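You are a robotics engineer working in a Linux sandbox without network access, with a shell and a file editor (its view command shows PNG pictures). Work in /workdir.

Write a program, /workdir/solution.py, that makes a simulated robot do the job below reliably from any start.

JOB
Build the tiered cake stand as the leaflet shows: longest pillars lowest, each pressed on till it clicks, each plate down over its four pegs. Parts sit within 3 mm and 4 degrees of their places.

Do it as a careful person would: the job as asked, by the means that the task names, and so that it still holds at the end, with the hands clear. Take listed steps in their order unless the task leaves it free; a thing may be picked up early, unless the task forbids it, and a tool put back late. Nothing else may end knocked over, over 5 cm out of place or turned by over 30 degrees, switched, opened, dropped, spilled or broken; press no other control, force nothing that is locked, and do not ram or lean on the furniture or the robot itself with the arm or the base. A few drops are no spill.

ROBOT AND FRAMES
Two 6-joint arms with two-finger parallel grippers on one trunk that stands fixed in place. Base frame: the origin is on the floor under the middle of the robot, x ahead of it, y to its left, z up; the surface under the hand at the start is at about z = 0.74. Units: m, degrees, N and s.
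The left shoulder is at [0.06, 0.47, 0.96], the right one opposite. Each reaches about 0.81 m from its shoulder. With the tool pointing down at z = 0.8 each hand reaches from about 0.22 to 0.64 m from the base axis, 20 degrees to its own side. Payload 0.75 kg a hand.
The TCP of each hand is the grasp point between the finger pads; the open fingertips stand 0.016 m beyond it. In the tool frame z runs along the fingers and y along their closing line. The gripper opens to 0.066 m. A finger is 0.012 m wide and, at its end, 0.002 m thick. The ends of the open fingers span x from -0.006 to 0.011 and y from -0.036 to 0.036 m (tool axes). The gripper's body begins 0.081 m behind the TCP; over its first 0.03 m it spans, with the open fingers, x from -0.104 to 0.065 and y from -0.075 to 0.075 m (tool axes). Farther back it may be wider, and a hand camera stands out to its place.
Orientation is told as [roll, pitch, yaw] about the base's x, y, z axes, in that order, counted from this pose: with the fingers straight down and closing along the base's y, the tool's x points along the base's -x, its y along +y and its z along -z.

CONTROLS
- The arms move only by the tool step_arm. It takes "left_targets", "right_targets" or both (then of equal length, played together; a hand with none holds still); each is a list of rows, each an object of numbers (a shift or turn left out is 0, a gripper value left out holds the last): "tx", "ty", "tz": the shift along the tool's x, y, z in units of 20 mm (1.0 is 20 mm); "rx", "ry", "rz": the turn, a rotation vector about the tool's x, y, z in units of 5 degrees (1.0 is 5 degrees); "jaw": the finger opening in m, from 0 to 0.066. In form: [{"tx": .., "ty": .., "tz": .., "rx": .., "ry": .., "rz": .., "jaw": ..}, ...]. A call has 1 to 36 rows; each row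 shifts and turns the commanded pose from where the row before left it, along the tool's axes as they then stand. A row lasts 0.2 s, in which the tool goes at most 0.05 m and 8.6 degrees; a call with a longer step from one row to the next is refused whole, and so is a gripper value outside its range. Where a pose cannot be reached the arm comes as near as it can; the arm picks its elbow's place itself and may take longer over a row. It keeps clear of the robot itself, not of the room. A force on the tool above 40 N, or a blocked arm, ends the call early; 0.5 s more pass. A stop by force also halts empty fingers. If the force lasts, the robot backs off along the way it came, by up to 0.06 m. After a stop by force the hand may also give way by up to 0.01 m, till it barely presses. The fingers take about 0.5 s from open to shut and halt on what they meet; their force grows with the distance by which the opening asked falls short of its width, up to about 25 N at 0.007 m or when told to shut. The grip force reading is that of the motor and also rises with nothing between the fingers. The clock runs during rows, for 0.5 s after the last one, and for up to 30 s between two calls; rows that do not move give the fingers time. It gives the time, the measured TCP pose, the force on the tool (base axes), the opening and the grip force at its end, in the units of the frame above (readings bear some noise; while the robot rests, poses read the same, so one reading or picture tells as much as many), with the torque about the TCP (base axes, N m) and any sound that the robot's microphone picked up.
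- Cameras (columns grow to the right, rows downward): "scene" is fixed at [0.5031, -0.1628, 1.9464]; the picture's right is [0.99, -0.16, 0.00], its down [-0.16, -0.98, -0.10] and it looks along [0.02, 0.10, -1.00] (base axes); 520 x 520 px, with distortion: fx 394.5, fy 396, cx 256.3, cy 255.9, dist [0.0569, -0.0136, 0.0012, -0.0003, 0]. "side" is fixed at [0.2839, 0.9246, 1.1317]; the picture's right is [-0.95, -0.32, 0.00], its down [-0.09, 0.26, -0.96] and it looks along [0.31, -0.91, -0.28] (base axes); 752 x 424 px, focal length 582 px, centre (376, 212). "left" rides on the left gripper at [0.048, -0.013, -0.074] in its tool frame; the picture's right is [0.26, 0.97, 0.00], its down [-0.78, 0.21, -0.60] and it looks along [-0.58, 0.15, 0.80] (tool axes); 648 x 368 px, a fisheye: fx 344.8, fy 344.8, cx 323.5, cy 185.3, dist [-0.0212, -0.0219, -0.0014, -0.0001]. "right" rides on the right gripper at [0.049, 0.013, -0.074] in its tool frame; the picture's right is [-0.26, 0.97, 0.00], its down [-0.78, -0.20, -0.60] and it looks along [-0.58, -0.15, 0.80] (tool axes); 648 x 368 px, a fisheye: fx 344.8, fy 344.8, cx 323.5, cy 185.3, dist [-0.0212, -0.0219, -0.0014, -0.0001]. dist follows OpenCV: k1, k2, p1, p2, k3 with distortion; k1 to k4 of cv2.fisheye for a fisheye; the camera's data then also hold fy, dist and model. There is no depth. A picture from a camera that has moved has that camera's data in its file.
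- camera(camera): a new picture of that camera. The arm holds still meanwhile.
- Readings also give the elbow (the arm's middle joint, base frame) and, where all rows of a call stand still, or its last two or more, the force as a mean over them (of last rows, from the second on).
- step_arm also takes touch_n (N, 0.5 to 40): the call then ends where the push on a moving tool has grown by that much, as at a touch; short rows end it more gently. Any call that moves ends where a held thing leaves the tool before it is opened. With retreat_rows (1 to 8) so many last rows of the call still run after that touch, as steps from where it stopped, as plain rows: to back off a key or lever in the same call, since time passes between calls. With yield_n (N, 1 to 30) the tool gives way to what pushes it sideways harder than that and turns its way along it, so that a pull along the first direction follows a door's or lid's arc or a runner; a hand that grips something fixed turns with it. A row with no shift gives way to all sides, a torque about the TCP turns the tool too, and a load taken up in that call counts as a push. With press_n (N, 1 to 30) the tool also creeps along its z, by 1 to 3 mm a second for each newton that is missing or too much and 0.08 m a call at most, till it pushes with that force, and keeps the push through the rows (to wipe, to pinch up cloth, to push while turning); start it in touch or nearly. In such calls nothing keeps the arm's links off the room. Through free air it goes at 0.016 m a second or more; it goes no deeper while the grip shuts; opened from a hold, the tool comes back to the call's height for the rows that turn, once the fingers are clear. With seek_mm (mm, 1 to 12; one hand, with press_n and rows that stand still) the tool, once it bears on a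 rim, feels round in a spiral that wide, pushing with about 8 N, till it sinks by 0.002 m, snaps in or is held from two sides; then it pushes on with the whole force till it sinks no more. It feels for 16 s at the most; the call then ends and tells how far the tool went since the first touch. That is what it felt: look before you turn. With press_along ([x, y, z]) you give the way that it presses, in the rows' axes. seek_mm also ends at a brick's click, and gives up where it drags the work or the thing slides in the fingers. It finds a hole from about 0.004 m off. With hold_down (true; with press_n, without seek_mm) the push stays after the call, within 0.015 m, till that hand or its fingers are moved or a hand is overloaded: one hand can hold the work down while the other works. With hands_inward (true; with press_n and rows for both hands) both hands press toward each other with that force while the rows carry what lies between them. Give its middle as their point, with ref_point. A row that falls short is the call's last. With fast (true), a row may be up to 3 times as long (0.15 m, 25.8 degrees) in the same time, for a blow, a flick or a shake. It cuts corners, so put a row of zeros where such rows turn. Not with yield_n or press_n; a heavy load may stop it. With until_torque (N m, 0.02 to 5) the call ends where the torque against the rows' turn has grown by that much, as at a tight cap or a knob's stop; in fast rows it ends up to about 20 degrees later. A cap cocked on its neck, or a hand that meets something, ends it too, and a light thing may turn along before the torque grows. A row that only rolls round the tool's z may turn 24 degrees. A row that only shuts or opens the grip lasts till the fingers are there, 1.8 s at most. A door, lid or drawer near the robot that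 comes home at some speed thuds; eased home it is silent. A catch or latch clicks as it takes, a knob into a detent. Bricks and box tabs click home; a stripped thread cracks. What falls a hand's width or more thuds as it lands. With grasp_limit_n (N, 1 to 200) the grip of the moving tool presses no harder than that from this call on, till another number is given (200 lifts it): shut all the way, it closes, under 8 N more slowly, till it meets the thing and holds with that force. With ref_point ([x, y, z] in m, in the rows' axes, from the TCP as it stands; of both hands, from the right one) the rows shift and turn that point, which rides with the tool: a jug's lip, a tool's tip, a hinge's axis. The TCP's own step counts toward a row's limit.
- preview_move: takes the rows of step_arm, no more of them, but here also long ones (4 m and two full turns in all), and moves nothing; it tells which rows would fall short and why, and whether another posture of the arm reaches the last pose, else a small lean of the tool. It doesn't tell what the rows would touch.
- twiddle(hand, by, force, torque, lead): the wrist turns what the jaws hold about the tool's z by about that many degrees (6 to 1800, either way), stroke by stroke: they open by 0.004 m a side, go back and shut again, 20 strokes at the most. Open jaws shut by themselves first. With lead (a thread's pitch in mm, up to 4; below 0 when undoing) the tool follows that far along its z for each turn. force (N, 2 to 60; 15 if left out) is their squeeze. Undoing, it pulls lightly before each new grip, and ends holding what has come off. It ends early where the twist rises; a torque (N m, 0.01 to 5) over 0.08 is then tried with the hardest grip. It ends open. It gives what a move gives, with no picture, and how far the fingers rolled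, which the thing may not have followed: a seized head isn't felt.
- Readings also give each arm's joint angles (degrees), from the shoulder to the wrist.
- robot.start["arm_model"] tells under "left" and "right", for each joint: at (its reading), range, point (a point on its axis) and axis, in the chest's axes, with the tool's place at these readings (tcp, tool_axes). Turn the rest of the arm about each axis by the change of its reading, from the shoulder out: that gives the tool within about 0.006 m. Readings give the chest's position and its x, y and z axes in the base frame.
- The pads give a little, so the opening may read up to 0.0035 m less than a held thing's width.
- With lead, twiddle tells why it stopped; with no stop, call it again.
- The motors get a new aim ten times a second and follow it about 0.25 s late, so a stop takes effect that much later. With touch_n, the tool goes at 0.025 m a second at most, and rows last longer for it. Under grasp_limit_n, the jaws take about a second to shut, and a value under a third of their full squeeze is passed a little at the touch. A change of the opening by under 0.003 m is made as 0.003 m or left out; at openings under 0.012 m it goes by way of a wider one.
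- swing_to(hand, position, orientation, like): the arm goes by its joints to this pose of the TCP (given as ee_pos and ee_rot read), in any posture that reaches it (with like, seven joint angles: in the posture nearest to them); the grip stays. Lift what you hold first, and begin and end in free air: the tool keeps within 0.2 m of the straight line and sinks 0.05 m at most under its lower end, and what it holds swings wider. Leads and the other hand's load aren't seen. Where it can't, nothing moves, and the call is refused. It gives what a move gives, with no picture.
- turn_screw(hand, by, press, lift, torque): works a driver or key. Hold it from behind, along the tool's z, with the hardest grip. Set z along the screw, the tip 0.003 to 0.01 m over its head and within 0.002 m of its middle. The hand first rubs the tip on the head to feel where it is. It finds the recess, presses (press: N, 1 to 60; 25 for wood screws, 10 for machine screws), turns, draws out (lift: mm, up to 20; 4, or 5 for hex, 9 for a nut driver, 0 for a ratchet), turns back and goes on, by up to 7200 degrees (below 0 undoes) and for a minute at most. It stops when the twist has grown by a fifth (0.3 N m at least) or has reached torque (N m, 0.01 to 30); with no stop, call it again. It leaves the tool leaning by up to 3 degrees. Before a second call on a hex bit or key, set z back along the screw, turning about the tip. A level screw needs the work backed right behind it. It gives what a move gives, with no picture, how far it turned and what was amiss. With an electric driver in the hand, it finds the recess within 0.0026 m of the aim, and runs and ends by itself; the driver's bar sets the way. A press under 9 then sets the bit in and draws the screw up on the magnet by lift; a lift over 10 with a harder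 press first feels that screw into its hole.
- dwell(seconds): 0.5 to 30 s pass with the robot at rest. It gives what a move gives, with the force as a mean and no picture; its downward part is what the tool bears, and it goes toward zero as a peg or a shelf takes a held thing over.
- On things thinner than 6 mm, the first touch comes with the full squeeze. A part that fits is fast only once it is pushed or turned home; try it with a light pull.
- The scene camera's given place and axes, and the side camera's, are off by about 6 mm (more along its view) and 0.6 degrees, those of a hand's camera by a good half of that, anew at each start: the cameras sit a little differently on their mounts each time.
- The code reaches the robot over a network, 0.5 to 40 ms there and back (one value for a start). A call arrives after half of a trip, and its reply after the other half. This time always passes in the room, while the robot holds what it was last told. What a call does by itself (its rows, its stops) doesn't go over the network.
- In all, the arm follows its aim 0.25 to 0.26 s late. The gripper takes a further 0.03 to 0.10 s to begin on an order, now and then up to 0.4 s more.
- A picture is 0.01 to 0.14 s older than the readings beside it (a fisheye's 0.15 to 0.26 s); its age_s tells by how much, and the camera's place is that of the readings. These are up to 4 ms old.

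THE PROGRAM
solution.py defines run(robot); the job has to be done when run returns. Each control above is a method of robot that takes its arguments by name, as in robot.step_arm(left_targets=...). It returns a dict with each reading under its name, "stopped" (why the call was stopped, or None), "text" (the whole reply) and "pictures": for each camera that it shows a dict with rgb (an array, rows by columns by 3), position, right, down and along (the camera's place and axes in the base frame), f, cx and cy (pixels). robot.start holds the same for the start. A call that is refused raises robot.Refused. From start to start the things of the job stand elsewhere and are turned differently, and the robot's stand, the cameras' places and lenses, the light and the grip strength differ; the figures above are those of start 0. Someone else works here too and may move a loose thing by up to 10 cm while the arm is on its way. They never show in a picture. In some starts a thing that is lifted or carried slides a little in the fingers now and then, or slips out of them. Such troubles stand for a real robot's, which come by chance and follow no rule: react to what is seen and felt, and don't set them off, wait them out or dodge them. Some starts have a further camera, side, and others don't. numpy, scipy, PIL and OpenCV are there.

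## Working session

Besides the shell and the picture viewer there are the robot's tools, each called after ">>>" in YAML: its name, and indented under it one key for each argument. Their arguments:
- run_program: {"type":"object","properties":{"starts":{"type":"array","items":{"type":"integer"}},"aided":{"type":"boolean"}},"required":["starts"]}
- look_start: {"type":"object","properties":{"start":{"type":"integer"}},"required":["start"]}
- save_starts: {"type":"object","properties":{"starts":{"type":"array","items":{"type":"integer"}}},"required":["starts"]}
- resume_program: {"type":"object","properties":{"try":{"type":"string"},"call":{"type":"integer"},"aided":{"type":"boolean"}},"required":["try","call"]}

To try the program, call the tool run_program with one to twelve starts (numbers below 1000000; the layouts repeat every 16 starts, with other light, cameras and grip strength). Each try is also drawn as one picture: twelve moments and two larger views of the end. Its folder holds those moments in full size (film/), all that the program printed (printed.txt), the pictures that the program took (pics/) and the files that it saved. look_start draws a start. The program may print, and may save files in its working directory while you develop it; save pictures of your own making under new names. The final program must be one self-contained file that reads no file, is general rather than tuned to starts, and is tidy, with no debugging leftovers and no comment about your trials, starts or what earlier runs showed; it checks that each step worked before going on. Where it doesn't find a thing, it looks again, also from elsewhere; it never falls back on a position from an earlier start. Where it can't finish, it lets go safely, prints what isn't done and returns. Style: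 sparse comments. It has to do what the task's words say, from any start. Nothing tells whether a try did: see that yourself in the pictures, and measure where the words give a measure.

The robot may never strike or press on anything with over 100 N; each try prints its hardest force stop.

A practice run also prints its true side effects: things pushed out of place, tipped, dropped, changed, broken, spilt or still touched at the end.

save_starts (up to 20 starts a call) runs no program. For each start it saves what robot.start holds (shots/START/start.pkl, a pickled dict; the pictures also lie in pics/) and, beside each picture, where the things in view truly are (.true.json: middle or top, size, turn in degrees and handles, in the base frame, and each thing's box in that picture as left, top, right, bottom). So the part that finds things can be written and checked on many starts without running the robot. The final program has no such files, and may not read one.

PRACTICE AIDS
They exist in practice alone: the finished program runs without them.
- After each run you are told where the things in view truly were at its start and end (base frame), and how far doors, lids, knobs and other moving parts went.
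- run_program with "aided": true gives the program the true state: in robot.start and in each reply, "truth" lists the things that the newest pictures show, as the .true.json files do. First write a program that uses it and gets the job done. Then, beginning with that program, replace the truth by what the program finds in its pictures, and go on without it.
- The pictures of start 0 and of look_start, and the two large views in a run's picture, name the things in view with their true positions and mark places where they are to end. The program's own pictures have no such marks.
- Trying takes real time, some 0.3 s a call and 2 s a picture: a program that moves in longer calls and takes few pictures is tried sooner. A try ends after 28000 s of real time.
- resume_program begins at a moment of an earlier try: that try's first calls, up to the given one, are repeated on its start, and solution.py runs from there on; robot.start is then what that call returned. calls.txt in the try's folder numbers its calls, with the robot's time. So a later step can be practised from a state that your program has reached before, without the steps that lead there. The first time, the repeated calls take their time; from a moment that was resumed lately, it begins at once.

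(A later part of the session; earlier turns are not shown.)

```bash
cd /workdir && python3 t/show.py 024 2>&1 | tail -150
```

```text
== 024_start40

0/0s v v v v v v v v v v v v v v found2S2S2L2L found0S1S1L0L0L1L0S1L shift[0. 0.02 0. ]
34/69s drag right [0. 0.02 0. ] cost 1.6 v
52/114s r0 $0.2 a50 c0.80[-0.7,-0.2,0.5] h50.3 v h50.5 0.7 -0.5!
79/160s r0 $0.1 a50 c0.67[-0.3,-0.7,0.4] h50.1 v h49.9 2.1 1.1!
106/204s r0 $0.2 a50 v c0.67[-0.5,-0.3,0.2] h50.0 v h50.5 0.9 0.1!
129/252s r0 $0.4 a50 v c0.75[0.1,-0.5,0.1] h50.5 h50.2 2.1 0.8!
154/300s rplate $0.4 a20 HT HT 0.0 0.0 v lies [-0.2 -0.7 -0.3 0.2] 1.1
185/347s r1 $0.1 a50 c0.71[-0.4,-1.,0.4] h49.7 v h49.7 0.2!
210/388s r1 $0.2 a50 v c0.64[-0.2,-1.1,-0.,] h51.0 h51.5 1.4 0.3!
231/428s r1 $0.1 a50 v c0.59[-0.3,-0.4,-0.,] h50.5 h50.5 1.8 0.8!
252/469s r1 $0.1 a50 v c0.65[-0.4,-0.7,-0.,] h50.7 h50.5 1.6 0.5!
276/516s lplate $1.3 a40 HT HT 5.9 -0.2 v lies [ 0.6 -0.3 -1.6 -0.7] 0.8
303/570s l2 $0.4 a50 v c0.65[-0.1,-1.4,0.1] h50.1 h50.9 0.5!
329/614s l2 $1.4 a45 c0.54[-0.7,-1.,0.3] h46.0 h45.2 -0.8!
351/655s l2 $0.8 a45 c0.55[-0.6,-1.3,0.2] h46.0 h46.0 1.0 0.3!
374/702s l2 $3.3 a105 STAGE v c0.74[-0.8,0.8,0.,]
389/743s l2 $0.3 a50 v c0.51[9.3,0.1,-0.,] h49.7 h50.9 0.0 -0.6!
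415/791s lplate $1.0 a40 v HT HT -0.2 -0.3 v lies [-1.8 -1.6 -0. -0.3] 0.4
== 024_start43

0/0s v Fo v v v v v v v F0 v v Fo v v F0 v v v found2S2S2L2S found1S1L1L1S0L0S0L0S v found1S1L1L0L0S0L1S0S shift[-0.03 -0.03 0. ]
39/93s drag right [-0.03 -0.03 0. ] cost 0.8 v
54/127s r0 $0.6 a50 c0.81[0.5,-0.2,0.9] h50.0 v h50.2 2.8 1.9 1.5!
83/173s r0 $0.1 a50 c0.80[0.4,-0.1,0.8] h49.7 v h49.7 1.5 0.8!
109/216s r0 $2.7 a50 v c0.67[-0.8,-1.5,0.1] h49.1 v h49.1 1.3 0.1!
136/266s r0 $2.2 a105 STAGE v c0.64[1.4,-2.2,0.2]
151/306s r0 $0.2 a50 v c0.66[2.3,0.6,0.3] h49.3 h49.3 0.3!
171/344s rplate $0.6 a25 HT HT 6.5 -0.4 v lies [ 0.1 -1.  0.  1.2] 0.7
200/392s r1 $0.2 a50 c0.79[0.4,0.5,0.6] h50.3 h50.3 0.8 0.7 -0.4!
235/451s r1 $0.1 a50 c0.79[-0.4,1.,0.5] h50.2 v h50.2 0.6 0.2 -0.4!
261/511s r1 $0.1 a50 v c0.62[2.3,1.6,-0.2] h49.8 h50.1 0.8 0.2!
290/564s r1 $0.2 a50 v c0.67[0.2,0.6,-0.2] F1 h49.6 v v h49.6 -0.5!
316/613s lplate $0.7 a25 HT HT 1.9 -0.2 v lies [0.3 0.3 0. 0. ] 0.7
346/664s l2 $0.3 a50 v c0.57[-0.1,2.1,-0.,] h48.3 h48.8 1.5 1.4 0.6!
371/713s l2 $1.3 a45 c0.72[0.1,-0.2,0.6] h45.0 h45.5 2.3 2.1 1.3!
396/763s l2 $0.8 a45 c0.78[0.6,0.3,0.4] h44.8 h44.8 0.8!
419/805s l2 $0.7 a45 c0.69[0.4,0.2,0.4] F2 h45.3 v h45.3 1.7 1.3 0.3!
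449/865s lplate $0.6 a30 HT HT 4.3 0.4 v lies [ 0.1 0. -0.2 -0.2] 0.6
== 024_start44

0/0s v v v v v v v v v v v v v found2L2L2L2L found1L1L0L1S1L0L0S0S shift[-0.015 -0.015 0. ]
32/71s drag right [-0.015 -0.015 0. ] cost 0.6 v
52/115s r0 $0.6 a50 c0.74[-0.7,-0.,0.4] h49.9 v h49.9 1.3 1.0 0.1!
80/160s r0 $0.1 a50 c0.79[-0.9,0.3,0.7] h49.9 h49.6 1.4 0.8!
108/206s r0 $0.2 a50 v c0.68[-1.1,-0.1,0.4] h49.1 v h49.1 0.4 -0.2!
135/259s r0 $0.2 a50 v c0.76[-0.2,0.2,0.5] h49.3 h49.3 0.4 -0.2!
161/309s rplate $0.5 a25 HT HT 0.1 -0.0 v lies [-0.1 -1.8 -2. -0.3] 0.8
195/362s r1 $0.1 a50 c0.79[-0.1,-0.5,0.4] h49.6 v h49.6 0.8!
221/406s r1 $0.2 a50 v c0.76[-8.9,-3.4,0.2] h49.6 h50.1 1.2 0.4!
245/450s r1 $0.7 a50 v c0.73[-0.5,0.8,0.2] h50.1 h50.4 0.2!
270/493s r1 $1.6 a60 STAGE v c0.62[-0.9,0.,0.2]
290/535s r1 $0.2 a50 v c0.61[2.4,-0.2,0.2] h50.6 h50.6 0.9 0.2!
316/583s lplate $1.5 a40 HT HT 6.3 0.0 v lies [ 0.2 -0.5 -0.5 0.2] 0.6
351/641s l2 $1.0 a55 v c0.29[-0.3,0.6,0.2] v c0.62[0.1,-0.5,0.1] h54.1 v h55.6 1.5!
381/697s l2 $1.7 a65 v c0.47[0.3,0.4,0.1] h65.9 h66.4 0.7 0.1!
408/748s l2 $0.9 a50 v c0.02[3.1,0.3,0.,] v c0.02[-1.8,-3.1,-0.,] TROUBLE 413 a short pillar is not where it was
413/762s v v v v found2L2L shift[0. 0. 0.]
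424/782s l2 $0.9 a50 v c0.65[-0.1,0.2,0.,] h50.6 h51.3 0.3 -0.8!
456/832s l2 $1.3 a65 v c0.57[0.2,0.4,0.2] h68.4 h68.9 0.6 -0.3!
480/897s lplate $0.9 a40 v HT HT -0.0 -0.4 v lies [-1. -1.5 -0.6 -0.1] 0.5
== 024_start46

0/0s v v v v v v v v v v v v v v found2L2L2L2L found1S1L0L0L1S1S0S0S shift[-0.005 -0.02 0. ]
34/66s drag right [-0.005 -0.02 0. ] cost 1.1 v
52/107s r0 $0.6 a50 c0.79[0.,-0.2,0.7] h49.8 v h49.8 1.9 0.8!
76/147s r0 $0.1 a50 c0.57[-0.2,-0.8,0.4] h50.0 v h50.2 1.4 1.1 0.1!
104/190s r0 $1.3 a50 v c0.78[0.3,0.2,-0.1] rim h50.2 h49.9 0.6!
135/240s r0 $2.7 a75 STAGE v c0.77[-0.1,-0.9,-0.3] TROUBLE 143 the right arm was stopped: stopped in row 13 (right hand): the held thing left the tool; the comma
143/260s v v v v v v v found1S1S1L1S v v v v v v v found2L2L2L2L missing [1, 0, 0] shift[0. 0. 0.]
179/327s TROUBLE 179 no long pillar is to be found
179/327s v v v v v v v found2L2L2L2L v v v v v found1S1S1S1L missing [1, 0, 0] shift[0. 0. 0.]
208/390s TROUBLE 208 no long pillar is to be found
208/390s v v v v v found1S1S1S1L v F0 v v v v v v found2L2L2L2L missing [1, 0, 0] shift[0. 0. 0.]
238/459s TROUBLE 238 no long pillar is to be found
238/459s v F0 v v v v v v found2L2L2L2L v v v v v found1S1S1S1L missing [1, 0, 0] shift[0. 0. 0.]
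268/527s TROUBLE 268 no long pillar is to be found
268/527s v v v v v found1S1S1S1L v v F0 v v v v v found2L2L2L2L missing [1, 0, 0] shift[0. 0. 0.]
297/591s TROUBLE 297 no long pillar is to be found
297/591s v F0 v v v v v v found2L2L2L2L v v v v v v v found1S1S1L1S missing [1, 0, 0] shift[0. 0. 0.]
330/668s TROUBLE 330 no long pillar is to be found
== 024_start47

0/0s v v v v v v v F0 v v v v v F2 v found2L2S2L2S found0S1S1S0S0L1L0L1L shift[0. 0. 0.]
32/68s r0 $0.3 a50 c0.81[-0.3,0.5,1.1] h50.6 v h50.6 1.1 0.8 0.2!
60/137s r0 $0.1 a50 c0.74[0.3,0.7,0.3] h49.9 v h49.6 1.0 0.3!
84/186s r0 $0.2 a50 v c0.59[1.,1.3,-0.1] h49.7 h49.7 1.1 0.7!
112/238s r0 $2.4 a105 STAGE v c0.65[0.5,-0.1,0.3]
127/275s r0 $0.3 a50 v c0.78[0.8,7.6,0.,] h50.1 h49.9 0.2!
153/319s rplate $0.4 a20 HT HT 6.2 -0.5 v lies [-0.6 -0.7 -0.3 -0.1] 1.5
181/365s r1 $0.1 a50 c0.77[1.5,-0.1,0.5] h50.2 h50.2 1.5 0.4!
206/409s r1 $0.1 a50 c0.78[0.5,0.7,0.6] h49.5 v h49.5 0.8 -0.1!
230/462s r1 $0.1 a50 v c0.49[-12.6,0.4,-0.3] v c0.04[0.3,-2.5,0.,] TROUBLE 234 a medium pillar is not where it was
234/470s v v v v found1L1L shift[0. 0. 0.]
245/491s r1 $0.1 a50 v c0.55[-0.4,0.1,0.1] h50.2 h50.2 0.2!
265/531s r1 $1.6 a60 STAGE v c0.76[-0.2,0.4,0.1]
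281/571s r1 $0.1 a50 v c0.67[-1.7,0.7,0.4] h50.2 h49.7 1.0 0.5!
302/614s lplate $1.6 a40 v HT HT 0.1 -0.1 F1 v lies [-0.  0.7 0.4 -0.3] 0.9
336/678s l2 $0.4 a50 v c0.54[0.3,0.4,-0.,] h50.9 h50.9 1.8 1.7 0.5!
365/728s l2 $1.4 a45 c0.75[0.4,1.1,0.5] h45.3 h45.3 9.5 h45.1 0.3 -0.5!
400/783s l2 $1.3 a60 v c0.70[0.7,-0.2,0.2] h61.0 h61.2 0.2!
424/832s l2 $0.6 a45 c0.74[1.1,0.6,0.7] F2 h44.9 F2 v v F2 h44.6 1.5 1.3 0.3!
456/887s F2 v lplate $1.0 a40 v HT HT 0.3 -0.2 F2 v lies [-0.5 -0.7 -0.4 -0.2] 1.2
```

```bash
cd /workdir && ls runs/024_start46 runs/024_start46/film && wc -l m/*.py
```

```text
runs/024_start46:
calls.txt
film
film.png
log.pkl
log.txt
pics
printed.txt
solution.py

runs/024_start46/film:
00_0s.png
01_34s.png
02_85s.png
03_111s.png
04_159s.png
05_226s.png
06_300s.png
07_393s.png
08_496s.png
09_537s.png
10_602s.png
11_668s.png
   190 m/a_geom.py
    79 m/b_parts.py
   276 m/c_view.py
   168 m/d_track.py
   247 m/e_pillars.py
   230 m/f_arm.py
   336 m/g_plan.py
    32 m/g_table.py
   234 m/h_look.py
   389 m/i_job.py
    36 m/z_dev.py
  2217 total
```

```bash
cd /workdir && cat m/i_job.py
```

```text
# ---------------------------------------------------------------- the job

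HOPS = np.vstack([np.zeros((2, 3)), ring(0.0025, 6), ring(0.0045, 8, phase=0.4)])
PATIENCE = 24


class Builder(Surveyor):
    def __init__(self, robot):
        super().__init__(robot)
        self.stale, self.wary, self.drags = list(self.arms), True, 0
        self.origin = None

    def nearest_first(self, point):
        return sorted(self.arms, key=lambda arm: norm(point - shoulder(arm.side)))

    def lower_onto(self, arm, M, jaw, lying=False):
        """Brings the open fingers straight down around a part. Beside a lying pillar they may meet a tray's rim."""
        arm.jaw = jaw
        self.swing_over(arm, M)
        for height in (0.06, 0.025, 0):
            goal = moved(M, UP * height)
            if arm.tool[2, 3] > goal[2, 3] + 0.008 or not height:
                arm.glide(goal)
            else:
                goal[2, 3] = arm.tool[2, 3]
            LOG.miss(arm, goal)  # DEV
            arm.trim(goal, 0.002 if height else 0.0014)
            LOG.miss(arm, goal)  # DEV
            if lying and not height and arm.bears:
                LOG.say("rim")  # DEV
                arm.jaw = min(jaw, 0.025)
                arm.glide(moved(arm.tool, 0.004 * UP), learn=False)
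                arm.glide(goal, 0.003, learn=False)
                LOG.miss(arm, goal)  # DEV
                goal[2, 3] += 0.005
            if arm.miss(goal) > 0.0045:
                raise Trouble("something is in the way of the %s hand" % arm.side)

    def close_on(self, arm, width):
        arm.set_jaw(0)
        LOG.say("  closed", arm.opening)  # DEV
        if not width - 0.0065 < arm.opening < width + 0.003:
            raise Trouble("the %s hand did not get a proper hold" % arm.side)

    def take(self, plan):
        arm, part = plan.arm, plan.part
        hold = inverse(part.M) @ plan.pick.M
        LOG.say("take", arm.side, getattr(part, "tier", "plate"), "cost %.1f" % plan.cost, part.M[:3, 3].round(3), "angle %.0f" % np.degrees(np.arccos(-hold[2, 2])), plan.pick.jaw, "stage" if plan.rest is not None else "")  # DEV
        arm.jaw, lying = WIDE, False
        self.world.failed.append(plan.pick.M)
        if isinstance(part, Plate):
            self.swing_over(arm, plan.pick.M)
            self.locate(arm, part, [self.look(arm)], 0.002)
            width = 2 * KNOB_RADIUS + 0.002
        else:
            if not self.confirm(arm, part, plan.pick.M) and self.wary:
                self.wary = False
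                raise Trouble("something new lies beside a pillar")
            by_ends = abs(hold[2, 1]) > 0.7
            width, lying = part.body + 0.008 if by_ends else 2 * SHAFT + 0.002, not (by_ends or part.standing)
        self.lower_onto(arm, part.M @ hold, plan.pick.jaw, lying)
        self.close_on(arm, width)
        self.world.failed.pop()
        arm.grip(part)
        self.origin, self.wary = arm.carried, True
        if part in self.world.loose:
            self.world.loose.remove(part)
        self.rise(arm)

    def let_go(self, arm, jaw):
        arm.relax()
        if arm.part:
            arm.part.M = arm.carried
        part, arm.part = arm.part, None
        arm.set_jaw(jaw)
        return part

    def set_down(self, arm, M, jaw):
        """Lowers the load until it rests, and lets go."""
        self.swing_over(arm, M)
        arm.glide(moved(M, 0.012 * UP))
        arm.trim(moved(M, 0.012 * UP), 0.002)
        arm.glide(moved(M, -0.002 * UP), 0.004, learn=False)
        for depth in (0.005, 0.008, 0.011, 0.014):
            before = arm.tool[2, 3]
            arm.glide(moved(M, -depth * UP), learn=False)
            LOG.miss(arm, M)  # DEV
            if before - arm.tool[2, 3] < 0.0012:
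                break
        return self.let_go(arm, jaw)

    def lay(self, arm, rests):
        """Lays the held pillar in the first of these poses that has room, or else back where it came from."""
        for self.world.squeeze, rest in itertools.product((0, 0.003), rests):
            drop = self.world.lay_down(arm, arm.part, arm.hold, rest)
            if drop.M is not None:
                break
        else:
            rest, drop = self.origin, Choice(0, self.origin @ arm.hold, min(arm.opening + 0.018, WIDE))
        pillar = self.set_down(arm, drop.M, drop.jaw)
        axis = UP if pillar.standing else pillar.M[:3, 2] * [1, 1, 0]
        pillar.M = along(axis, [*pillar.M[:2, 3], rest[2, 3]])
        self.world.loose.append(pillar)
        self.rise(arm)

    def stage(self, plan):
        plan.part.moves += 1
        self.take(plan)
        self.lay(plan.arm, [plan.rest])

    def clear_site(self):
        """Moves one pillar that lies on a plate or in the stand's way, and tells if there was one."""
        world = self.world
        for pillar in world.loose:
            for rank, arm in enumerate(self.nearest_first(pillar.middle)):
                if world.astray(pillar) or not (rank or pillar.moves or world.begun) and world.in_the_way(arm, pillar):
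                    plan = world.staging_plan(arm, pillar, arm, ANY_SEAT)
                    if plan.part:
                        self.stage(plan)
                        return True
        return False

    def drag_base(self):
        """Draws the base by a peg toward the site."""
        base = self.plates[0]
        shift = (self.world.site - base.M[:3, 3]) * [1, 1, 0]
        shift /= np.ceil(norm(shift) / 0.055)
        self.drags += 1
        plan = cheapest([self.world.drag_plan(arm, shift) for arm in self.arms], NO_PLAN)
        if plan.part is None:
            return
        arm, hold = plan.arm, inverse(base.M) @ plan.pick.M
        LOG.say("drag", arm.side, shift.round(3), "cost %.1f" % plan.cost)  # DEV
        arm.jaw = WIDE
        self.swing_over(arm, plan.pick.M)
        self.locate(arm, base, [self.look(arm)], 0.002, hold[:3, 3])
        self.lower_onto(arm, base.M @ hold, plan.pick.jaw)
        self.close_on(arm, 2 * PEG_RADIUS + 0.001)
        start = arm.tool
        for part in np.linspace(0, 1, 4)[1:]:
            arm.glide(moved(start, shift * part), 0.004, force=3 * unit(shift), learn=False, rest=1)
            LOG.miss(arm, moved(start, shift * part))  # DEV
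        self.let_go(arm, plan.pick.jaw)
        self.tracker.expect(base, moved(base.M, (arm.tool - start)[:3, 3] * [1, 1, 0]), 0.012, 0.0005, rad(0.1), 0.5)
        base.turn_known = False
        self.rise(arm)
        arm.jaw = WIDE
        self.locate(arm, base, [], 0.002)

    def plan_pillar(self):
        world = self.world
        pillars = [pillar for pillar in world.loose if pillar.tier == world.top.level]
        if not pillars:
            raise Trouble("no %s pillar is to be found" % PILLAR_NAMES[world.top.level])
        for world.squeeze in (0, 0.002, 0.004):
            best, seats = NO_PLAN, {}
            for arm in self.nearest_first(np.mean([pillar.middle for pillar in pillars], 0)):
                seats[arm] = world.seat_costs(arm)
                for pillar in pillars:
                    best = world.direct_plan(arm, pillar, world.obstacles(pillar), seats[arm], best)
                if best.cost < min(seats[arm].values()) + 2.5 < np.inf:
                    return best
            setter = next((arm for arm in seats if min(seats[arm].values()) < 8), min(seats, key=lambda arm: min(seats[arm].values())))
            neighbours = [other for other in world.loose if other not in pillars
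                          and min(norm(other.middle - pillar.middle) for pillar in pillars) < 0.09]
            for group, seat_costs, extra in ((pillars, seats[setter], 1), (neighbours, ANY_SEAT, 6)):
                for pillar in group if best.cost > extra else ():
                    if pillar.moves < 3:
                        plan = world.staging_plan(self.nearest_first(pillar.middle)[0], pillar, setter, seat_costs)
                        best = cheapest([plan._replace(cost=plan.cost + extra + 2 * pillar.moves)], best)
            if best.part and min(seats[setter].values()) < np.inf:
                return best
        raise Trouble("no %s pillar can be brought to its peg" % PILLAR_NAMES[world.top.level])

    def check_hold(self, arm, planned):
        """Looks at how the pillar lies in the fingers."""
        view = self.look(arm)
        arm.part.M = arm.carried
        before = arm.hold  # DEV
        share = fit_held(arm.part, view)
        if share > 0.22:
            arm.grip(arm.part)
        LOG.say("  held %d share %.2f angle %.1f" % (len(LOG.calls), share, np.degrees(np.arccos(-arm.hold[2, 2]))), arm.part.notes, "foot", ((inverse(arm.hold) - inverse(before))[:3, 3] * 1e3).round(1))  # DEV
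        if share <= 0.22 or norm(turn_between(planned, arm.hold)) > rad(11):
            raise Trouble("the pillar does not lie in the hand as it should")
        return view

    def lower_over(self, arm, M, holes, peg_height):
        """Lowers the load to the tool pose M, lining up its holes just above the pegs."""
        arm.trim(moved(M, UP * (peg_height + 0.012)), 0.002)
        arm.glide(moved(M, UP * (peg_height + 0.004)), rest=1)
        arm.align(M, apply(inverse(arm.hold), holes))
        LOG.miss(arm, M)  # DEV
        tips, free = M[2, 3] + peg_height, arm.support
        for _ in range(2):
            if arm.tool[2, 3] > tips - 0.004 and arm.support < free + 2.5:
                arm.sink(tips - 0.006)
                LOG.miss(arm, M)  # DEV
        if arm.tool[2, 3] < tips - 0.004:
            arm.sink(M[2, 3] - 0.001)
            LOG.miss(arm, M)  # DEV

    def set_pillar(self, arm):
        top, index, planned = self.world.top, self.world.next_peg(arm), arm.hold
        seat = self.world.seat(arm, planned)
        if seat.M is None:
            raise Trouble("the %s arm cannot bring the pillar to its peg" % arm.side)

        def over_peg(shift):
            return pose(rot(2, heading_of(seat.M)), apply(top.M, top.pegs[index]) + shift) @ arm.hold

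        self.swing_over(arm, seat.M)
        self.tracker.loosen(top, 0.001, rad(0.7))
        if len(self.locate(arm, top, [self.check_hold(arm, planned)], 0.0015, top.pegs[index])) > 1:
            self.swing_over(arm, over_peg(0))
        self.link.heard, in_air = "", 0
        for hop in HOPS:
            arm.glide(over_peg(hop + 0.022 * UP))
            self.check_hold(arm, planned)
            with contextlib.suppress(Trouble):
                self.lower_over(arm, over_peg(hop), np.zeros((1, 3)), PEG_HEIGHT)
                height = arm.tool[2, 3] - over_peg(0)[2, 3]
                for force, depth in arm.press((6, 10, 13, 16, 19, 22, 25)):
                    LOG.say("   press h %.1f" % ((height - depth) * 1e3), self.link.heard, arm.opening)  # DEV
                    if "snap" in self.link.heard or not -0.005 < height - depth < (0.0055 if force > 6 else 0.009):
                        break
                in_air += not arm.bears and height - depth < 0
            self.tracker.loosen(top, 0.0007, rad(0.4))
            if "snap" in self.link.heard:
                top.filled.add(index)
                self.let_go(arm, seat.jaw)
                return self.rise(arm)
            if in_air > 1 or arm.empty:
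                break
            arm.relax()
            arm.glide(moved(arm.tool, 0.012 * UP), learn=False)
        raise Trouble("a pillar would not click onto its peg")

    def mount_pillar(self):
        plan = self.plan_pillar()
        if plan.rest is None:
            self.take(plan)
            self.set_pillar(plan.arm)
        else:
            self.stage(plan)

    def check_plate(self, arm):
        """Looks at how the plate hangs in the fingers."""
        plate, view = arm.part, arm.picture()
        self.tracker.begin(view)
        plate.M = arm.carried
        before = plate.M  # DEV
        share = fit_hanging(plate, view)
        if share > 0.35:
            arm.grip(plate)
        LOG.say("  hang", len(LOG.calls), share > 0.35, "%.2f" % share, ((plate.M - before)[:3, 3] * 1e3).round(1), np.degrees(turn_between(before, plate.M)).round(1))  # DEV

    def mount_plate(self, plate):
        world, below = self.world, self.world.top
        for world.squeeze in (0, 0.002, 0.004):
            plan = cheapest([world.plate_plan(arm, plate) for arm in self.arms], NO_PLAN)
            if plan.part:
                break
        else:
            raise Trouble("the %s is out of reach" % plate.shape.name)
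        arm, hold = plan.arm, inverse(plate.M) @ plan.pick.M
        index = int(np.argmin([world.home_cost(arm, arm.solve(plan.pick.M), home @ hold) for home in world.homes(plate)]))

        def home(shift=0):
            return moved(world.homes(plate)[index], shift) @ arm.hold

        arm.jaw = WIDE
        self.swing_over(arm, moved(world.homes(plate)[index] @ hold, 0.02 * UP))
        self.locate(arm, below, [self.look(arm)], 0.001, below.pegs[0])
        self.take(plan._replace(pick=plan.pick._replace(M=plate.M @ hold)))
        self.check_plate(arm)
        self.swing_over(arm, home())
        self.link.heard = ""  # DEV
        for hop in HOPS:
            arm.glide(home(hop + 0.02 * UP))
            self.check_plate(arm)
            self.lower_over(arm, home(hop), plate.holes, 0.008)
            height = arm.tool[2, 3] - home()[2, 3]
            for _, depth in arm.press((3, 6)):
                LOG.say("   press h %.1f" % ((height - depth) * 1e3), self.link.heard, arm.opening)  # DEV
            if abs(height - depth) < 0.003:
                break
            arm.relax()
            arm.glide(moved(arm.tool, 0.01 * UP), learn=False)
        else:
            raise Trouble("the %s would not go over its pegs" % plate.shape.name)
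        self.let_go(arm, 0.044).unsettled = True
        self.tracker.expect(plate, world.homes(plate)[index], 0.0015, 0.003, rad(2), rad(1.5), below)
        self.tracker.loosen(below, 0.0007, rad(0.4))
        self.rise(arm)
        arm.jaw = WIDE
        views, targets = self.locate(arm, plate, [], 0.002), self.outline_of(plate)
        for tolerance in (0.0025, 0.003):
            if self.accept(plate, tolerance):
                return
            self.view_of(arm, targets, views)
        if not self.accept(plate):
            raise Trouble("the %s does not lie down on its pillars" % plate.shape.name)

    def accept(self, plate, tolerance=0.004):
        """Counts a plate as part of the stand if it lies down on all four pillars, and tells if it does."""
        for M in self.world.homes(plate):
            off = apply(plate.M, plate.holes) - apply(M, plate.holes)
            if np.abs(off).max() < 0.02: LOG.say("  plate lies", (off.mean(0) * 1e3).round(1), (off[:, 2] * 1e3).round(1), (norm(off[:, :2], axis=1).max() * 1e3).round(1))  # DEV
            if np.abs(off).max() < tolerance:
                below = self.world.top
                plate.placed, plate.unsettled, plate.seat = True, False, inverse(below.M) @ M
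                self.tracker.expect(plate, M, 0.001, 0.0002, rad(0.1), rad(1), below)
                break
        return plate.placed

    def recover(self):
        """Frees the hands after a step went wrong."""
        for arm in self.arms:
            if arm.part and arm.empty:
                if isinstance(arm.part, Plate):
                    arm.part.unsettled = True
                    self.tracker.expect(arm.part, arm.carried, 0.02, 0.02, rad(5), 1.0)
                arm.part = None
            if not arm.part and arm.jaw == 0:
                self.let_go(arm, min(arm.opening + 0.022, WIDE))
            if np.abs(arm.q - PARKED).max() > rad(6):
                self.stale = [arm]
                self.rise(arm)
            if isinstance(arm.part, Pillar):
                arm.part.M = arm.carried
                self.lay(arm, [rest for _, rest in self.world.rests(arm, arm.part, arm, ANY_SEAT)])
            elif arm.part:
                plate = self.set_down(arm, self.origin @ arm.hold, 0.044)
                self.tracker.expect(plate, self.origin, 0.005, 0.002, rad(0.3), rad(5))
                self.rise(arm)
            arm.jaw = WIDE
        self.stale = self.stale or list(self.arms)

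    def step(self):
        world, top = self.world, self.world.top
        world.squeeze = 0
        if self.stale:
            self.survey(self.stale)
            if any(self.missing()) and len(self.stale) == 1:
                self.survey([arm for arm in self.arms if arm not in self.stale])
            self.stale, world.site = [], self.plates[0].M[:3, 3] if world.begun else world.best_site()
            LOG.say("missing", self.missing(), "site", world.site.round(3), (world.site - self.plates[0].M[:3, 3]).round(3))  # DEV
        elif self.clear_site():
            return
        elif not world.begun and self.drags < 4 and norm((world.site - top.M[:3, 3])[:2]) > 0.012:
            self.drag_base()
        elif len(top.filled) < 4:
            self.mount_pillar()
        elif not self.accept(world.spare[0]):
            self.mount_plate(world.spare[0])

    def build(self):
        troubles, shaken = 0, False
        while self.world.spare and troubles < PATIENCE:
            try:
                LOG.snap(self, "step")  # DEV
                if shaken:
                    self.recover()
                shaken = False
                self.step()
            except (Trouble, self.link.robot.Refused) as trouble:
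                print("Trying again:", trouble)
                LOG.trouble(trouble)  # DEV
                troubles, shaken = troubles + 1, True
        for action in [self.recover] * shaken + [functools.partial(self.park, arm) for arm in self.arms]:
            try:
                action()
            except (Trouble, self.link.robot.Refused) as trouble:
                print("Could not get clear:", trouble)
        for plate in self.world.spare:
            below = self.plates[plate.level - 1]
            print("Not done: the %s, and %d of the %s pillars under it."
                  % (plate.shape.name, 4 - len(below.filled), PILLAR_NAMES[below.level]))


def run(robot):
    builder = Builder(robot)
    LOG.start(builder)  # DEV
    try:  # DEV
        builder.build()
    finally: LOG.save()  # DEV
```

```bash
cd /workdir && cat m/f_arm.py m/z_dev.py
```

```text
# ---------------------------------------------------------------- moving the arms

STIFFNESS = np.array([43, 265, 227, 10, 37, 10.0])
SAFE_LOW, SAFE_HIGH = rad([-100, -70, 29, -150, 13, -170]), rad([100, 65.5, 150, 150, 120, 170])
PARKED = rad([-20, 0, 70, 0, 100, 0])
NIMBLE = np.array([0.12, 0, 0, 1, 1, 1])
WIDE = 0.066


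class Link:
    """The robot, its latest readings and the sounds heard."""

    def __init__(self, robot):
        self.robot, self.readings, self.heard = robot, robot.start, ""

    def call(self, control, **arguments):
        self.readings = getattr(self.robot, control)(**arguments)
        self.heard += str(self.readings.get("heard") or "")
        LOG.call(control, arguments, self.readings)  # DEV
        return self.readings["stopped"]

    def picture(self, camera):
        reply = self.robot.camera(camera=camera)
        LOG.call("camera", dict(camera=camera), reply)  # DEV
        return View(reply["pictures"][camera])

    def tool(self, side):
        turn = Rotation.from_euler("xyz", self.readings[side + "_ee_rot"], degrees=True)
        return pose(turn.as_matrix() @ DOWN_POSE, self.readings[side + "_ee_pos"])


def row_between(A, B):
    step = np.r_[(inverse(A) @ B)[:3, 3] / 0.02, np.degrees(turn_between(A, B)) / 5]
    return dict(zip(("tx", "ty", "tz", "rx", "ry", "rz"), map(float, step)))


class Arm:
    """Steers by joint angles, allowing for the joints' errors, friction and give."""

    def __init__(self, link, tracker, side):
        self.link, self.tracker, self.side = link, tracker, side
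        self.command = self.q
        self.lags = rad([[-0.2, -0.25, -0.4, -0.1, -0.05, -0.1], [0.05, 1.25, 0.25, 0.3, 0.3, 0.1]])
        self.pushing, self.in_step = np.zeros(6), False
        self.jaw = WIDE
        self.part, self.hold = None, None
        self.lens = View(link.robot.start["pictures"][side])

    def posture(self, M):
        """The joint readings that go with a pose read from the motors."""
        rough = rad(self.link.readings[self.side + "_joint angles"])[[0, 1, 3, 4, 5, 6]]
        return min(postures(self.side, M), key=lambda q: np.abs(q - rough).sum(), default=rough)

    @property
    def q(self):
        return self.posture(self.link.tool(self.side))

    @property
    def opening(self):
        return self.link.readings[self.side + "_opening"]

    @property
    def gap(self):
        """How far apart the fingers stand; the pads give when they grip."""
        return self.opening + (0.005 if self.part else 0)

    @property
    def empty(self):
        return self.opening < 0.006

    @property
    def support(self):
        return self.link.readings[self.side + "_contact_force"][2]

    @property
    def bears(self):
        """Whether the hand rests on something, by more than friction can explain."""
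        return self.support > 12

    @property
    def load(self):
        return self.part.mass if self.part else 0.0

    def tool_at(self, q):
        return self.tracker.slack(self.side, forward(self.side, q + self.tracker.joint_error(self.side, q, self.load)))

    @property
    def tool(self):
        return self.tool_at(self.q)

    def solve(self, M, leeway=0.0):
        """The joint readings at which the tool truly has this pose, or None."""
        for q in postures(self.side, self.tracker.slack(self.side, M, -1))[:1]:
            q = q - self.tracker.joint_error(self.side, q, self.load)
            if np.all(q > SAFE_LOW - leeway) and np.all(q < SAFE_HIGH + leeway):
                return q
        return None

    def give(self, q, force):
        """How far beyond q the joints must be sent for the tool to push with this force."""
        M, axes, points = chain(self.side, q)
        return np.cross(axes, M[:3, 3] - points) @ (force + 9.81 * self.load * UP) / STIFFNESS

    def send(self, aims, speed=0.04, **options):
        rows = []
        for aim in aims:
            aim = np.clip(aim, JOINT_LOW + rad(0.5), JOINT_HIGH - rad(0.5))
            for count in itertools.count(1):
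                poses = [forward(self.side, q) for q in np.linspace(self.command, aim, count + 1)]
                steps = [row_between(A, B) for A, B in zip(poses, poses[1:])]
                sizes = np.array([list(step.values()) for step in steps])
                if norm(sizes[:, :3], axis=1).max() * 0.02 < speed and norm(sizes[:, 3:], axis=1).max() < 1.65:
                    break
            rows += [dict(step, jaw=float(self.jaw)) for step in steps]
            self.command = aim
        for first in range(0, len(rows), 36):
            stopped = self.link.call("step_arm", **{self.side + "_targets": rows[first:first + 36]}, **options)
            if stopped:
                self.command, self.pushing, self.in_step = self.q - self.lags.mean(0), np.zeros(6), False
                raise Trouble("the %s arm was stopped: %s" % (self.side, stopped))

    def get_in_step(self):
        """Rows are relative, so after a stop the commanded pose has to be set outright."""
        if not self.in_step:
            M = forward(self.side, self.command)
            angles = Rotation.from_matrix(M[:3, :3] @ DOWN_POSE).as_euler("xyz", degrees=True)
            self.in_step = not self.link.call("swing_to", hand=self.side, position=M[:3, 3].tolist(), orientation=angles.tolist(),
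                                              like=np.insert(np.degrees(self.command), 2, 0).tolist())

    def follow(self, path, force=np.zeros(3), rest=2, speed=0.04, learn=True):
        """Takes the joints along a path. A joint trails its aim by a lag that depends on the way it goes."""
        at = self.q
        lag, way, aims = at - self.command + self.pushing, np.zeros(6), []
        for goal in path:
            turning = np.abs(goal - at) > rad([0.02, 0.02, 0.03, 0.08, 0.06, 0.15])
            way = np.where(turning, np.sign(goal - at), way)
            lag = np.where(turning, np.where(way > 0, *self.lags), lag)
            at = np.where(turning, goal, at)
            self.pushing = self.give(at, force)
            aims.append(at - lag + self.pushing)
        self.send(aims + aims[-1:] * rest, speed)
        if learn and not self.bears:
            miss = np.clip(self.q - at, -rad(0.8), rad(0.8)) * np.abs(way)
            self.lags += miss * np.where([way > 0, way < 0], 0.55, 0.25)

    def line_to(self, M, step=0.008):
        start = self.tool
        shift, turn = M[:3, 3] - start[:3, 3], turn_between(start, M)
        count = int(np.ceil(max(norm(shift) / step, norm(turn) / rad(4), 1)))
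        path = [self.solve(pose(start[:3, :3] @ spin(turn * t), start[:3, 3] + shift * t), rad(4))
                for t in np.arange(1, count + 1) / count]
        if any(q is None for q in path) or np.abs(np.diff([self.q] + path, axis=0)).max() > rad(25):
            raise Trouble("the %s arm cannot go there" % self.side)
        return path

    def glide(self, M, step=0.008, **options):
        self.follow(self.line_to(M, step), **options)

    def miss(self, M):
        return norm((self.tool - M)[:3, 3] * [1, 1, 0.6])

    def trim(self, M, tolerance):
        for _ in range(4):
            if self.bears or self.miss(M) < tolerance:
                break
            self.glide(M, rest=1)

    def align(self, M, marks):
        """Brings points of the tool straight over their places at pose M, with the joints that stick least."""
        for _ in range(5):
            miss = (apply(M, marks) - apply(self.tool, marks))[:, :2]
            if norm(miss, axis=1).max() < 0.0006:
                break
            tool, axes, points = chain(self.side, self.q)
            J = np.vstack([np.cross(axes, mark - points).T[:2] for mark in apply(tool, marks)]) * NIMBLE
            step = NIMBLE * (J.T @ np.linalg.solve(J @ J.T + 2e-4 * np.eye(len(J)), miss.ravel()))
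            self.send([self.command + np.clip(step, -rad(1), rad(1))] * 3)

    def sink(self, height):
        """Goes on down to a height, leaving the joints to trail as they do."""
        path = self.line_to(moved(self.tool, UP * min(height - self.tool[2, 3], -0.001)), 0.003)
        self.send(np.array(path + path[-1:]) + self.command - self.q)

    def press(self, forces):
        """Pushes straight down with each force in turn, yielding it with the depth reached."""
        start, command, steer = self.tool, self.command, np.zeros(6)
        M, axes, points = chain(self.side, self.q)
        slopes = twists(axes, points - M[:3, 3])
        for force in forces:
            now = self.tool
            drift = np.r_[(start - now)[:2, 3], 0, now[:3, :3] @ turn_between(now, start)]
            steer += np.linalg.solve(slopes, drift * [0.7, 0.7, 0, 1, 1, 0.5])
            self.send([command - force * slopes[2] / STIFFNESS + steer] * 3)
            yield force, start[2, 3] - self.tool[2, 3]

    def relax(self):
        """Lets go of all push without moving."""
        self.pushing = np.zeros(6)
        self.send([self.q - self.lags.mean(0)] * 2, speed=0.015)

    def set_jaw(self, jaw):
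        self.jaw = jaw
        self.send([self.command])

    def grip(self, part):
        """Notes how a part lies in the hand; a pillar's own axes are turned to face the fingers."""
        self.part, self.hold = part, inverse(part.M) @ self.tool
        if isinstance(part, Pillar):
            self.hold = pose(rot(2, -heading_of(self.hold))) @ self.hold

    @property
    def carried(self):
        return self.tool @ inverse(self.hold)

    def picture(self):
        view = self.link.picture(self.side)
        view.side, view.jaw, view.load = self.side, self.gap, self.load
        view.q = self.posture(view.M @ inverse(self.tracker.mounts[self.side]))
        return view

    def field(self):
        """What the camera can see past the fingers and their load, as a view in the tool's axes."""
        self.lens.M = self.tracker.mount(self.side)
        self.lens.hide_fingers(np.eye(4), self.gap if self.part else WIDE, 14)
        self.lens.free[:12] = 0
        if self.part:
            self.lens.hide(self.part.cylinders(inverse(self.hold)))
        return self.lens
import pickle, os, time, copy, traceback  # DEV
class Log:  # DEV
    def __init__(s): s.calls=[]; s.snaps=[]; s.lines=[]; s.t0=time.process_time(); s.first=0; s.stop=None  # DEV
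    def call(s,control,args,r):  # DEV
        r=dict(r); r['pictures']={k:{a:b for a,b in v.items() if a!='rgb'} for k,v in (r.get('pictures') or {}).items()}  # DEV
        s.calls.append(dict(name=control,args=args,r=r))  # DEV
    quiet=False  # DEV
    def say(s,*a): s.quiet or s.lines.append(' '.join(map(str,a)).replace('np.float64','').replace('np.int64',''))  # DEV
    def miss(s,arm,M): s.say('    miss',len(s.calls),((arm.tool-M)[:3,3]*1e3).round(1),'%.1f'%np.degrees(norm(turn_between(arm.tool,M))))  # DEV
    def trouble(s,t):  # DEV
        s.say('TROUBLE',len(s.calls),t); s.ntrouble=getattr(s,'ntrouble',0)+1  # DEV
        if s.ntrouble>=OPT.get('troubles',99): raise SystemExit  # DEV
    def snap(s,b,kind):  # DEV
        def part(p): return None if p is None else (('plate',p.level) if isinstance(p,Plate) else dict(vars(p),rivals=[]))  # DEV
        st=dict(kind=kind,n=len(s.calls),x=b.tracker.x,P=b.tracker.P,mounts=b.tracker.mounts,plates=[{k:v for k,v in vars(p).items() if k!='shape'} for p in b.plates],loose=[dict(vars(p),rivals=[]) for p in b.world.loose],world={k:v for k,v in vars(b.world).items() if k not in('plates','loose','table')},arms=[dict({k:v for k,v in vars(a).items() if k not in('link','tracker','lens','part')},part=part(a.part)) for a in b.arms],job={k:v for k,v in vars(b).items() if k not in('link','tracker','plates','world','arms','stale')},stale=[a.side for a in getattr(b,'stale',[])])  # DEV
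        s.snaps.append(copy.deepcopy(st)); s.table=vars(b.world.table) if b.world.table else None  # DEV
        if kind=='step':  # DEV
            s.say('STEP',len(s.calls),'clock',b.link.readings['clock'],'cpu %.0f'%(time.process_time()-s.t0)); s.save()  # DEV
            if sum(t['kind']=='step' for t in s.snaps)>OPT.get('steps',999): raise SystemExit  # DEV
    def restore(s,b,st,table):  # DEV
        st=copy.deepcopy(st); b.tracker.x,b.tracker.P,b.tracker.mounts=st['x'],st['P'],st['mounts']  # DEV
        def pillar(d): p=Pillar(d['tier'],d['M']); vars(p).update(d); return p  # DEV
        for p,d in zip(b.plates,st['plates']): vars(p).update(d)  # DEV
        b.world.loose=[pillar(d) for d in st['loose']]; vars(b.world).update(st['world']); vars(b).update(st['job']); b.stale=[a for a in b.arms if a.side in st['stale']]  # DEV
        if table: b.world.table=Table.__new__(Table); vars(b.world.table).update(table)  # DEV
        for a,d in zip(b.arms,st['arms']): vars(a).update(d); a.part=None if d['part'] is None else b.plates[d['part'][1]] if isinstance(d['part'],tuple) else pillar(d['part'])  # DEV
    def start(s,b):  # DEV
        s.begin=dict(b.link.robot.start,pictures={k:{a:c for a,c in v.items() if a!='rgb'} for k,v in b.link.robot.start['pictures'].items()})  # DEV
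        if OPT.get('resume'):  # DEV
            L=pickle.load(open('/workdir/runs/%s/log.pkl'%OPT['resume'][0],'rb')); n=OPT['resume'][1]  # DEV
            s.restore(b,[t for t in L['snaps'] if t['n']==n and t['kind']=='step'][0],L['table']); s.calls=L['calls'][:n]; s.first=n; s.begin=L['begin']  # DEV
            b.link.readings=[c['r'] for c in s.calls if c['name']!='camera'][-1]  # DEV
    def save(s):  # DEV
        pickle.dump(dict(calls=s.calls,snaps=s.snaps,table=getattr(s,'table',None),begin=s.begin,first=s.first),open('log.pkl','wb')); open('log.txt','w').write('\n'.join(s.lines)+'\n')  # DEV
LOG=Log()  # DEV
OPT={}  # DEV
```

```bash
cd /workdir && sed -n 128,150p runs/024_start46/calls.txt | cut -c1-260; grep -n "STEP 13[0-9]\|STEP 14" -A12 runs/024_start46/log.txt | head -60 | cut -c1-220
```

```text
128 229.6 s step_arm
129 230.7 s step_arm
130 232.2 s step_arm
131 233.3 s step_arm
132 234.4 s step_arm
133 235.7 s step_arm
134 237.0 s step_arm
135 239.7 s step_arm
136 246.6 s step_arm
137 246.6 s camera
138 249.6 s step_arm
139 251.9 s step_arm
140 253.9 s step_arm
141 255.6 s step_arm
142 256.5 s step_arm
143 260.0 s step_arm
144 260.9 s step_arm
145 261.8 s step_arm
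146 263.1 s step_arm
147 267.1 s step_arm
148 267.8 s swing_to
149 267.8 s camera
150 273.6 s step_arm
120:STEP 135 clock 239.7 cpu 20
121-take right 0 cost 2.7 [ 0.345 -0.43   0.753] angle 75 0.032 stage
122-  track 137 True (1, (31), 31, (4), 4, (2.5)) doubt 0.5 slack [-0.1 -0.4 -0.1]
123- view right gain 10.1 of 12 [ 14.   3. 121.   0.  57.  75.]
124-  confirm 137 share 0.77 [-0.1 -0.9 -0.3]
125-    miss 139 [1.2 1.1 0.5] 0.4
126-    miss 139 [1.2 1.1 0.5] 0.4
127-    miss 140 [-0.1 -0.8  0.4] 0.4
128-    miss 140 [-0.1 -0.8  0.4] 0.4
129-    miss 141 [-0.4 -1.1 -1. ] 0.5
130-    miss 141 [-0.4 -1.1 -1. ] 0.5
131-  closed 0.0173
132-TROUBLE 143 the right arm was stopped: stopped in row 13 (right hand): the held thing left the tool; the commanded pose is now the measured one
133:STEP 143 clock 260.0 cpu 23
134-  track 151 True (1, (76), 78, (9), 9, (0.2)) doubt 0.2 slack [-0. -0.  0.]
135- view right gain 13.0 of 16 [26. 45. 53. 13. 92. 56.]
136- view right gain 13.1 of 31 [ 10.  37.  80.  28. 101.  36.]
137-  track 155 True (1, (41), 49, (6), 6, (0.3)) doubt 0.7 slack [-0.1  0.  -0.1]
138- view right gain 9.5 of 31 [ 46.  -3. 131.  -5.  42.  21.]
139-  track 157 True (0, (46), 50, (1), 1, (3.2)) doubt 0.4 slack [ 0.   0.  -0.6]
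140-  track 157 True (1, (35), 36, (6), 6, (0.8)) doubt 0.7 slack [-0.  -0.  -0.5]
141- view right gain 6.1 of 31 [62. 30. 81. -7. 60. 36.]
142-  track 159 True (1, (64), 66, (8), 8, (1.2)) doubt 0.5 slack [0.1 0.1 0.2]
143- view right gain 4.1 of 31 [   4.    8.  116.   13.   63. -122.]
144-  track 161 True (1, (76), 77, (7), 7, (1.9)) doubt 0.2 slack [-0.4 -0.1 -0. ]
145- view right gain 3.0 of 31 [  23.   45.   52.  -12.   75. -123.]
```

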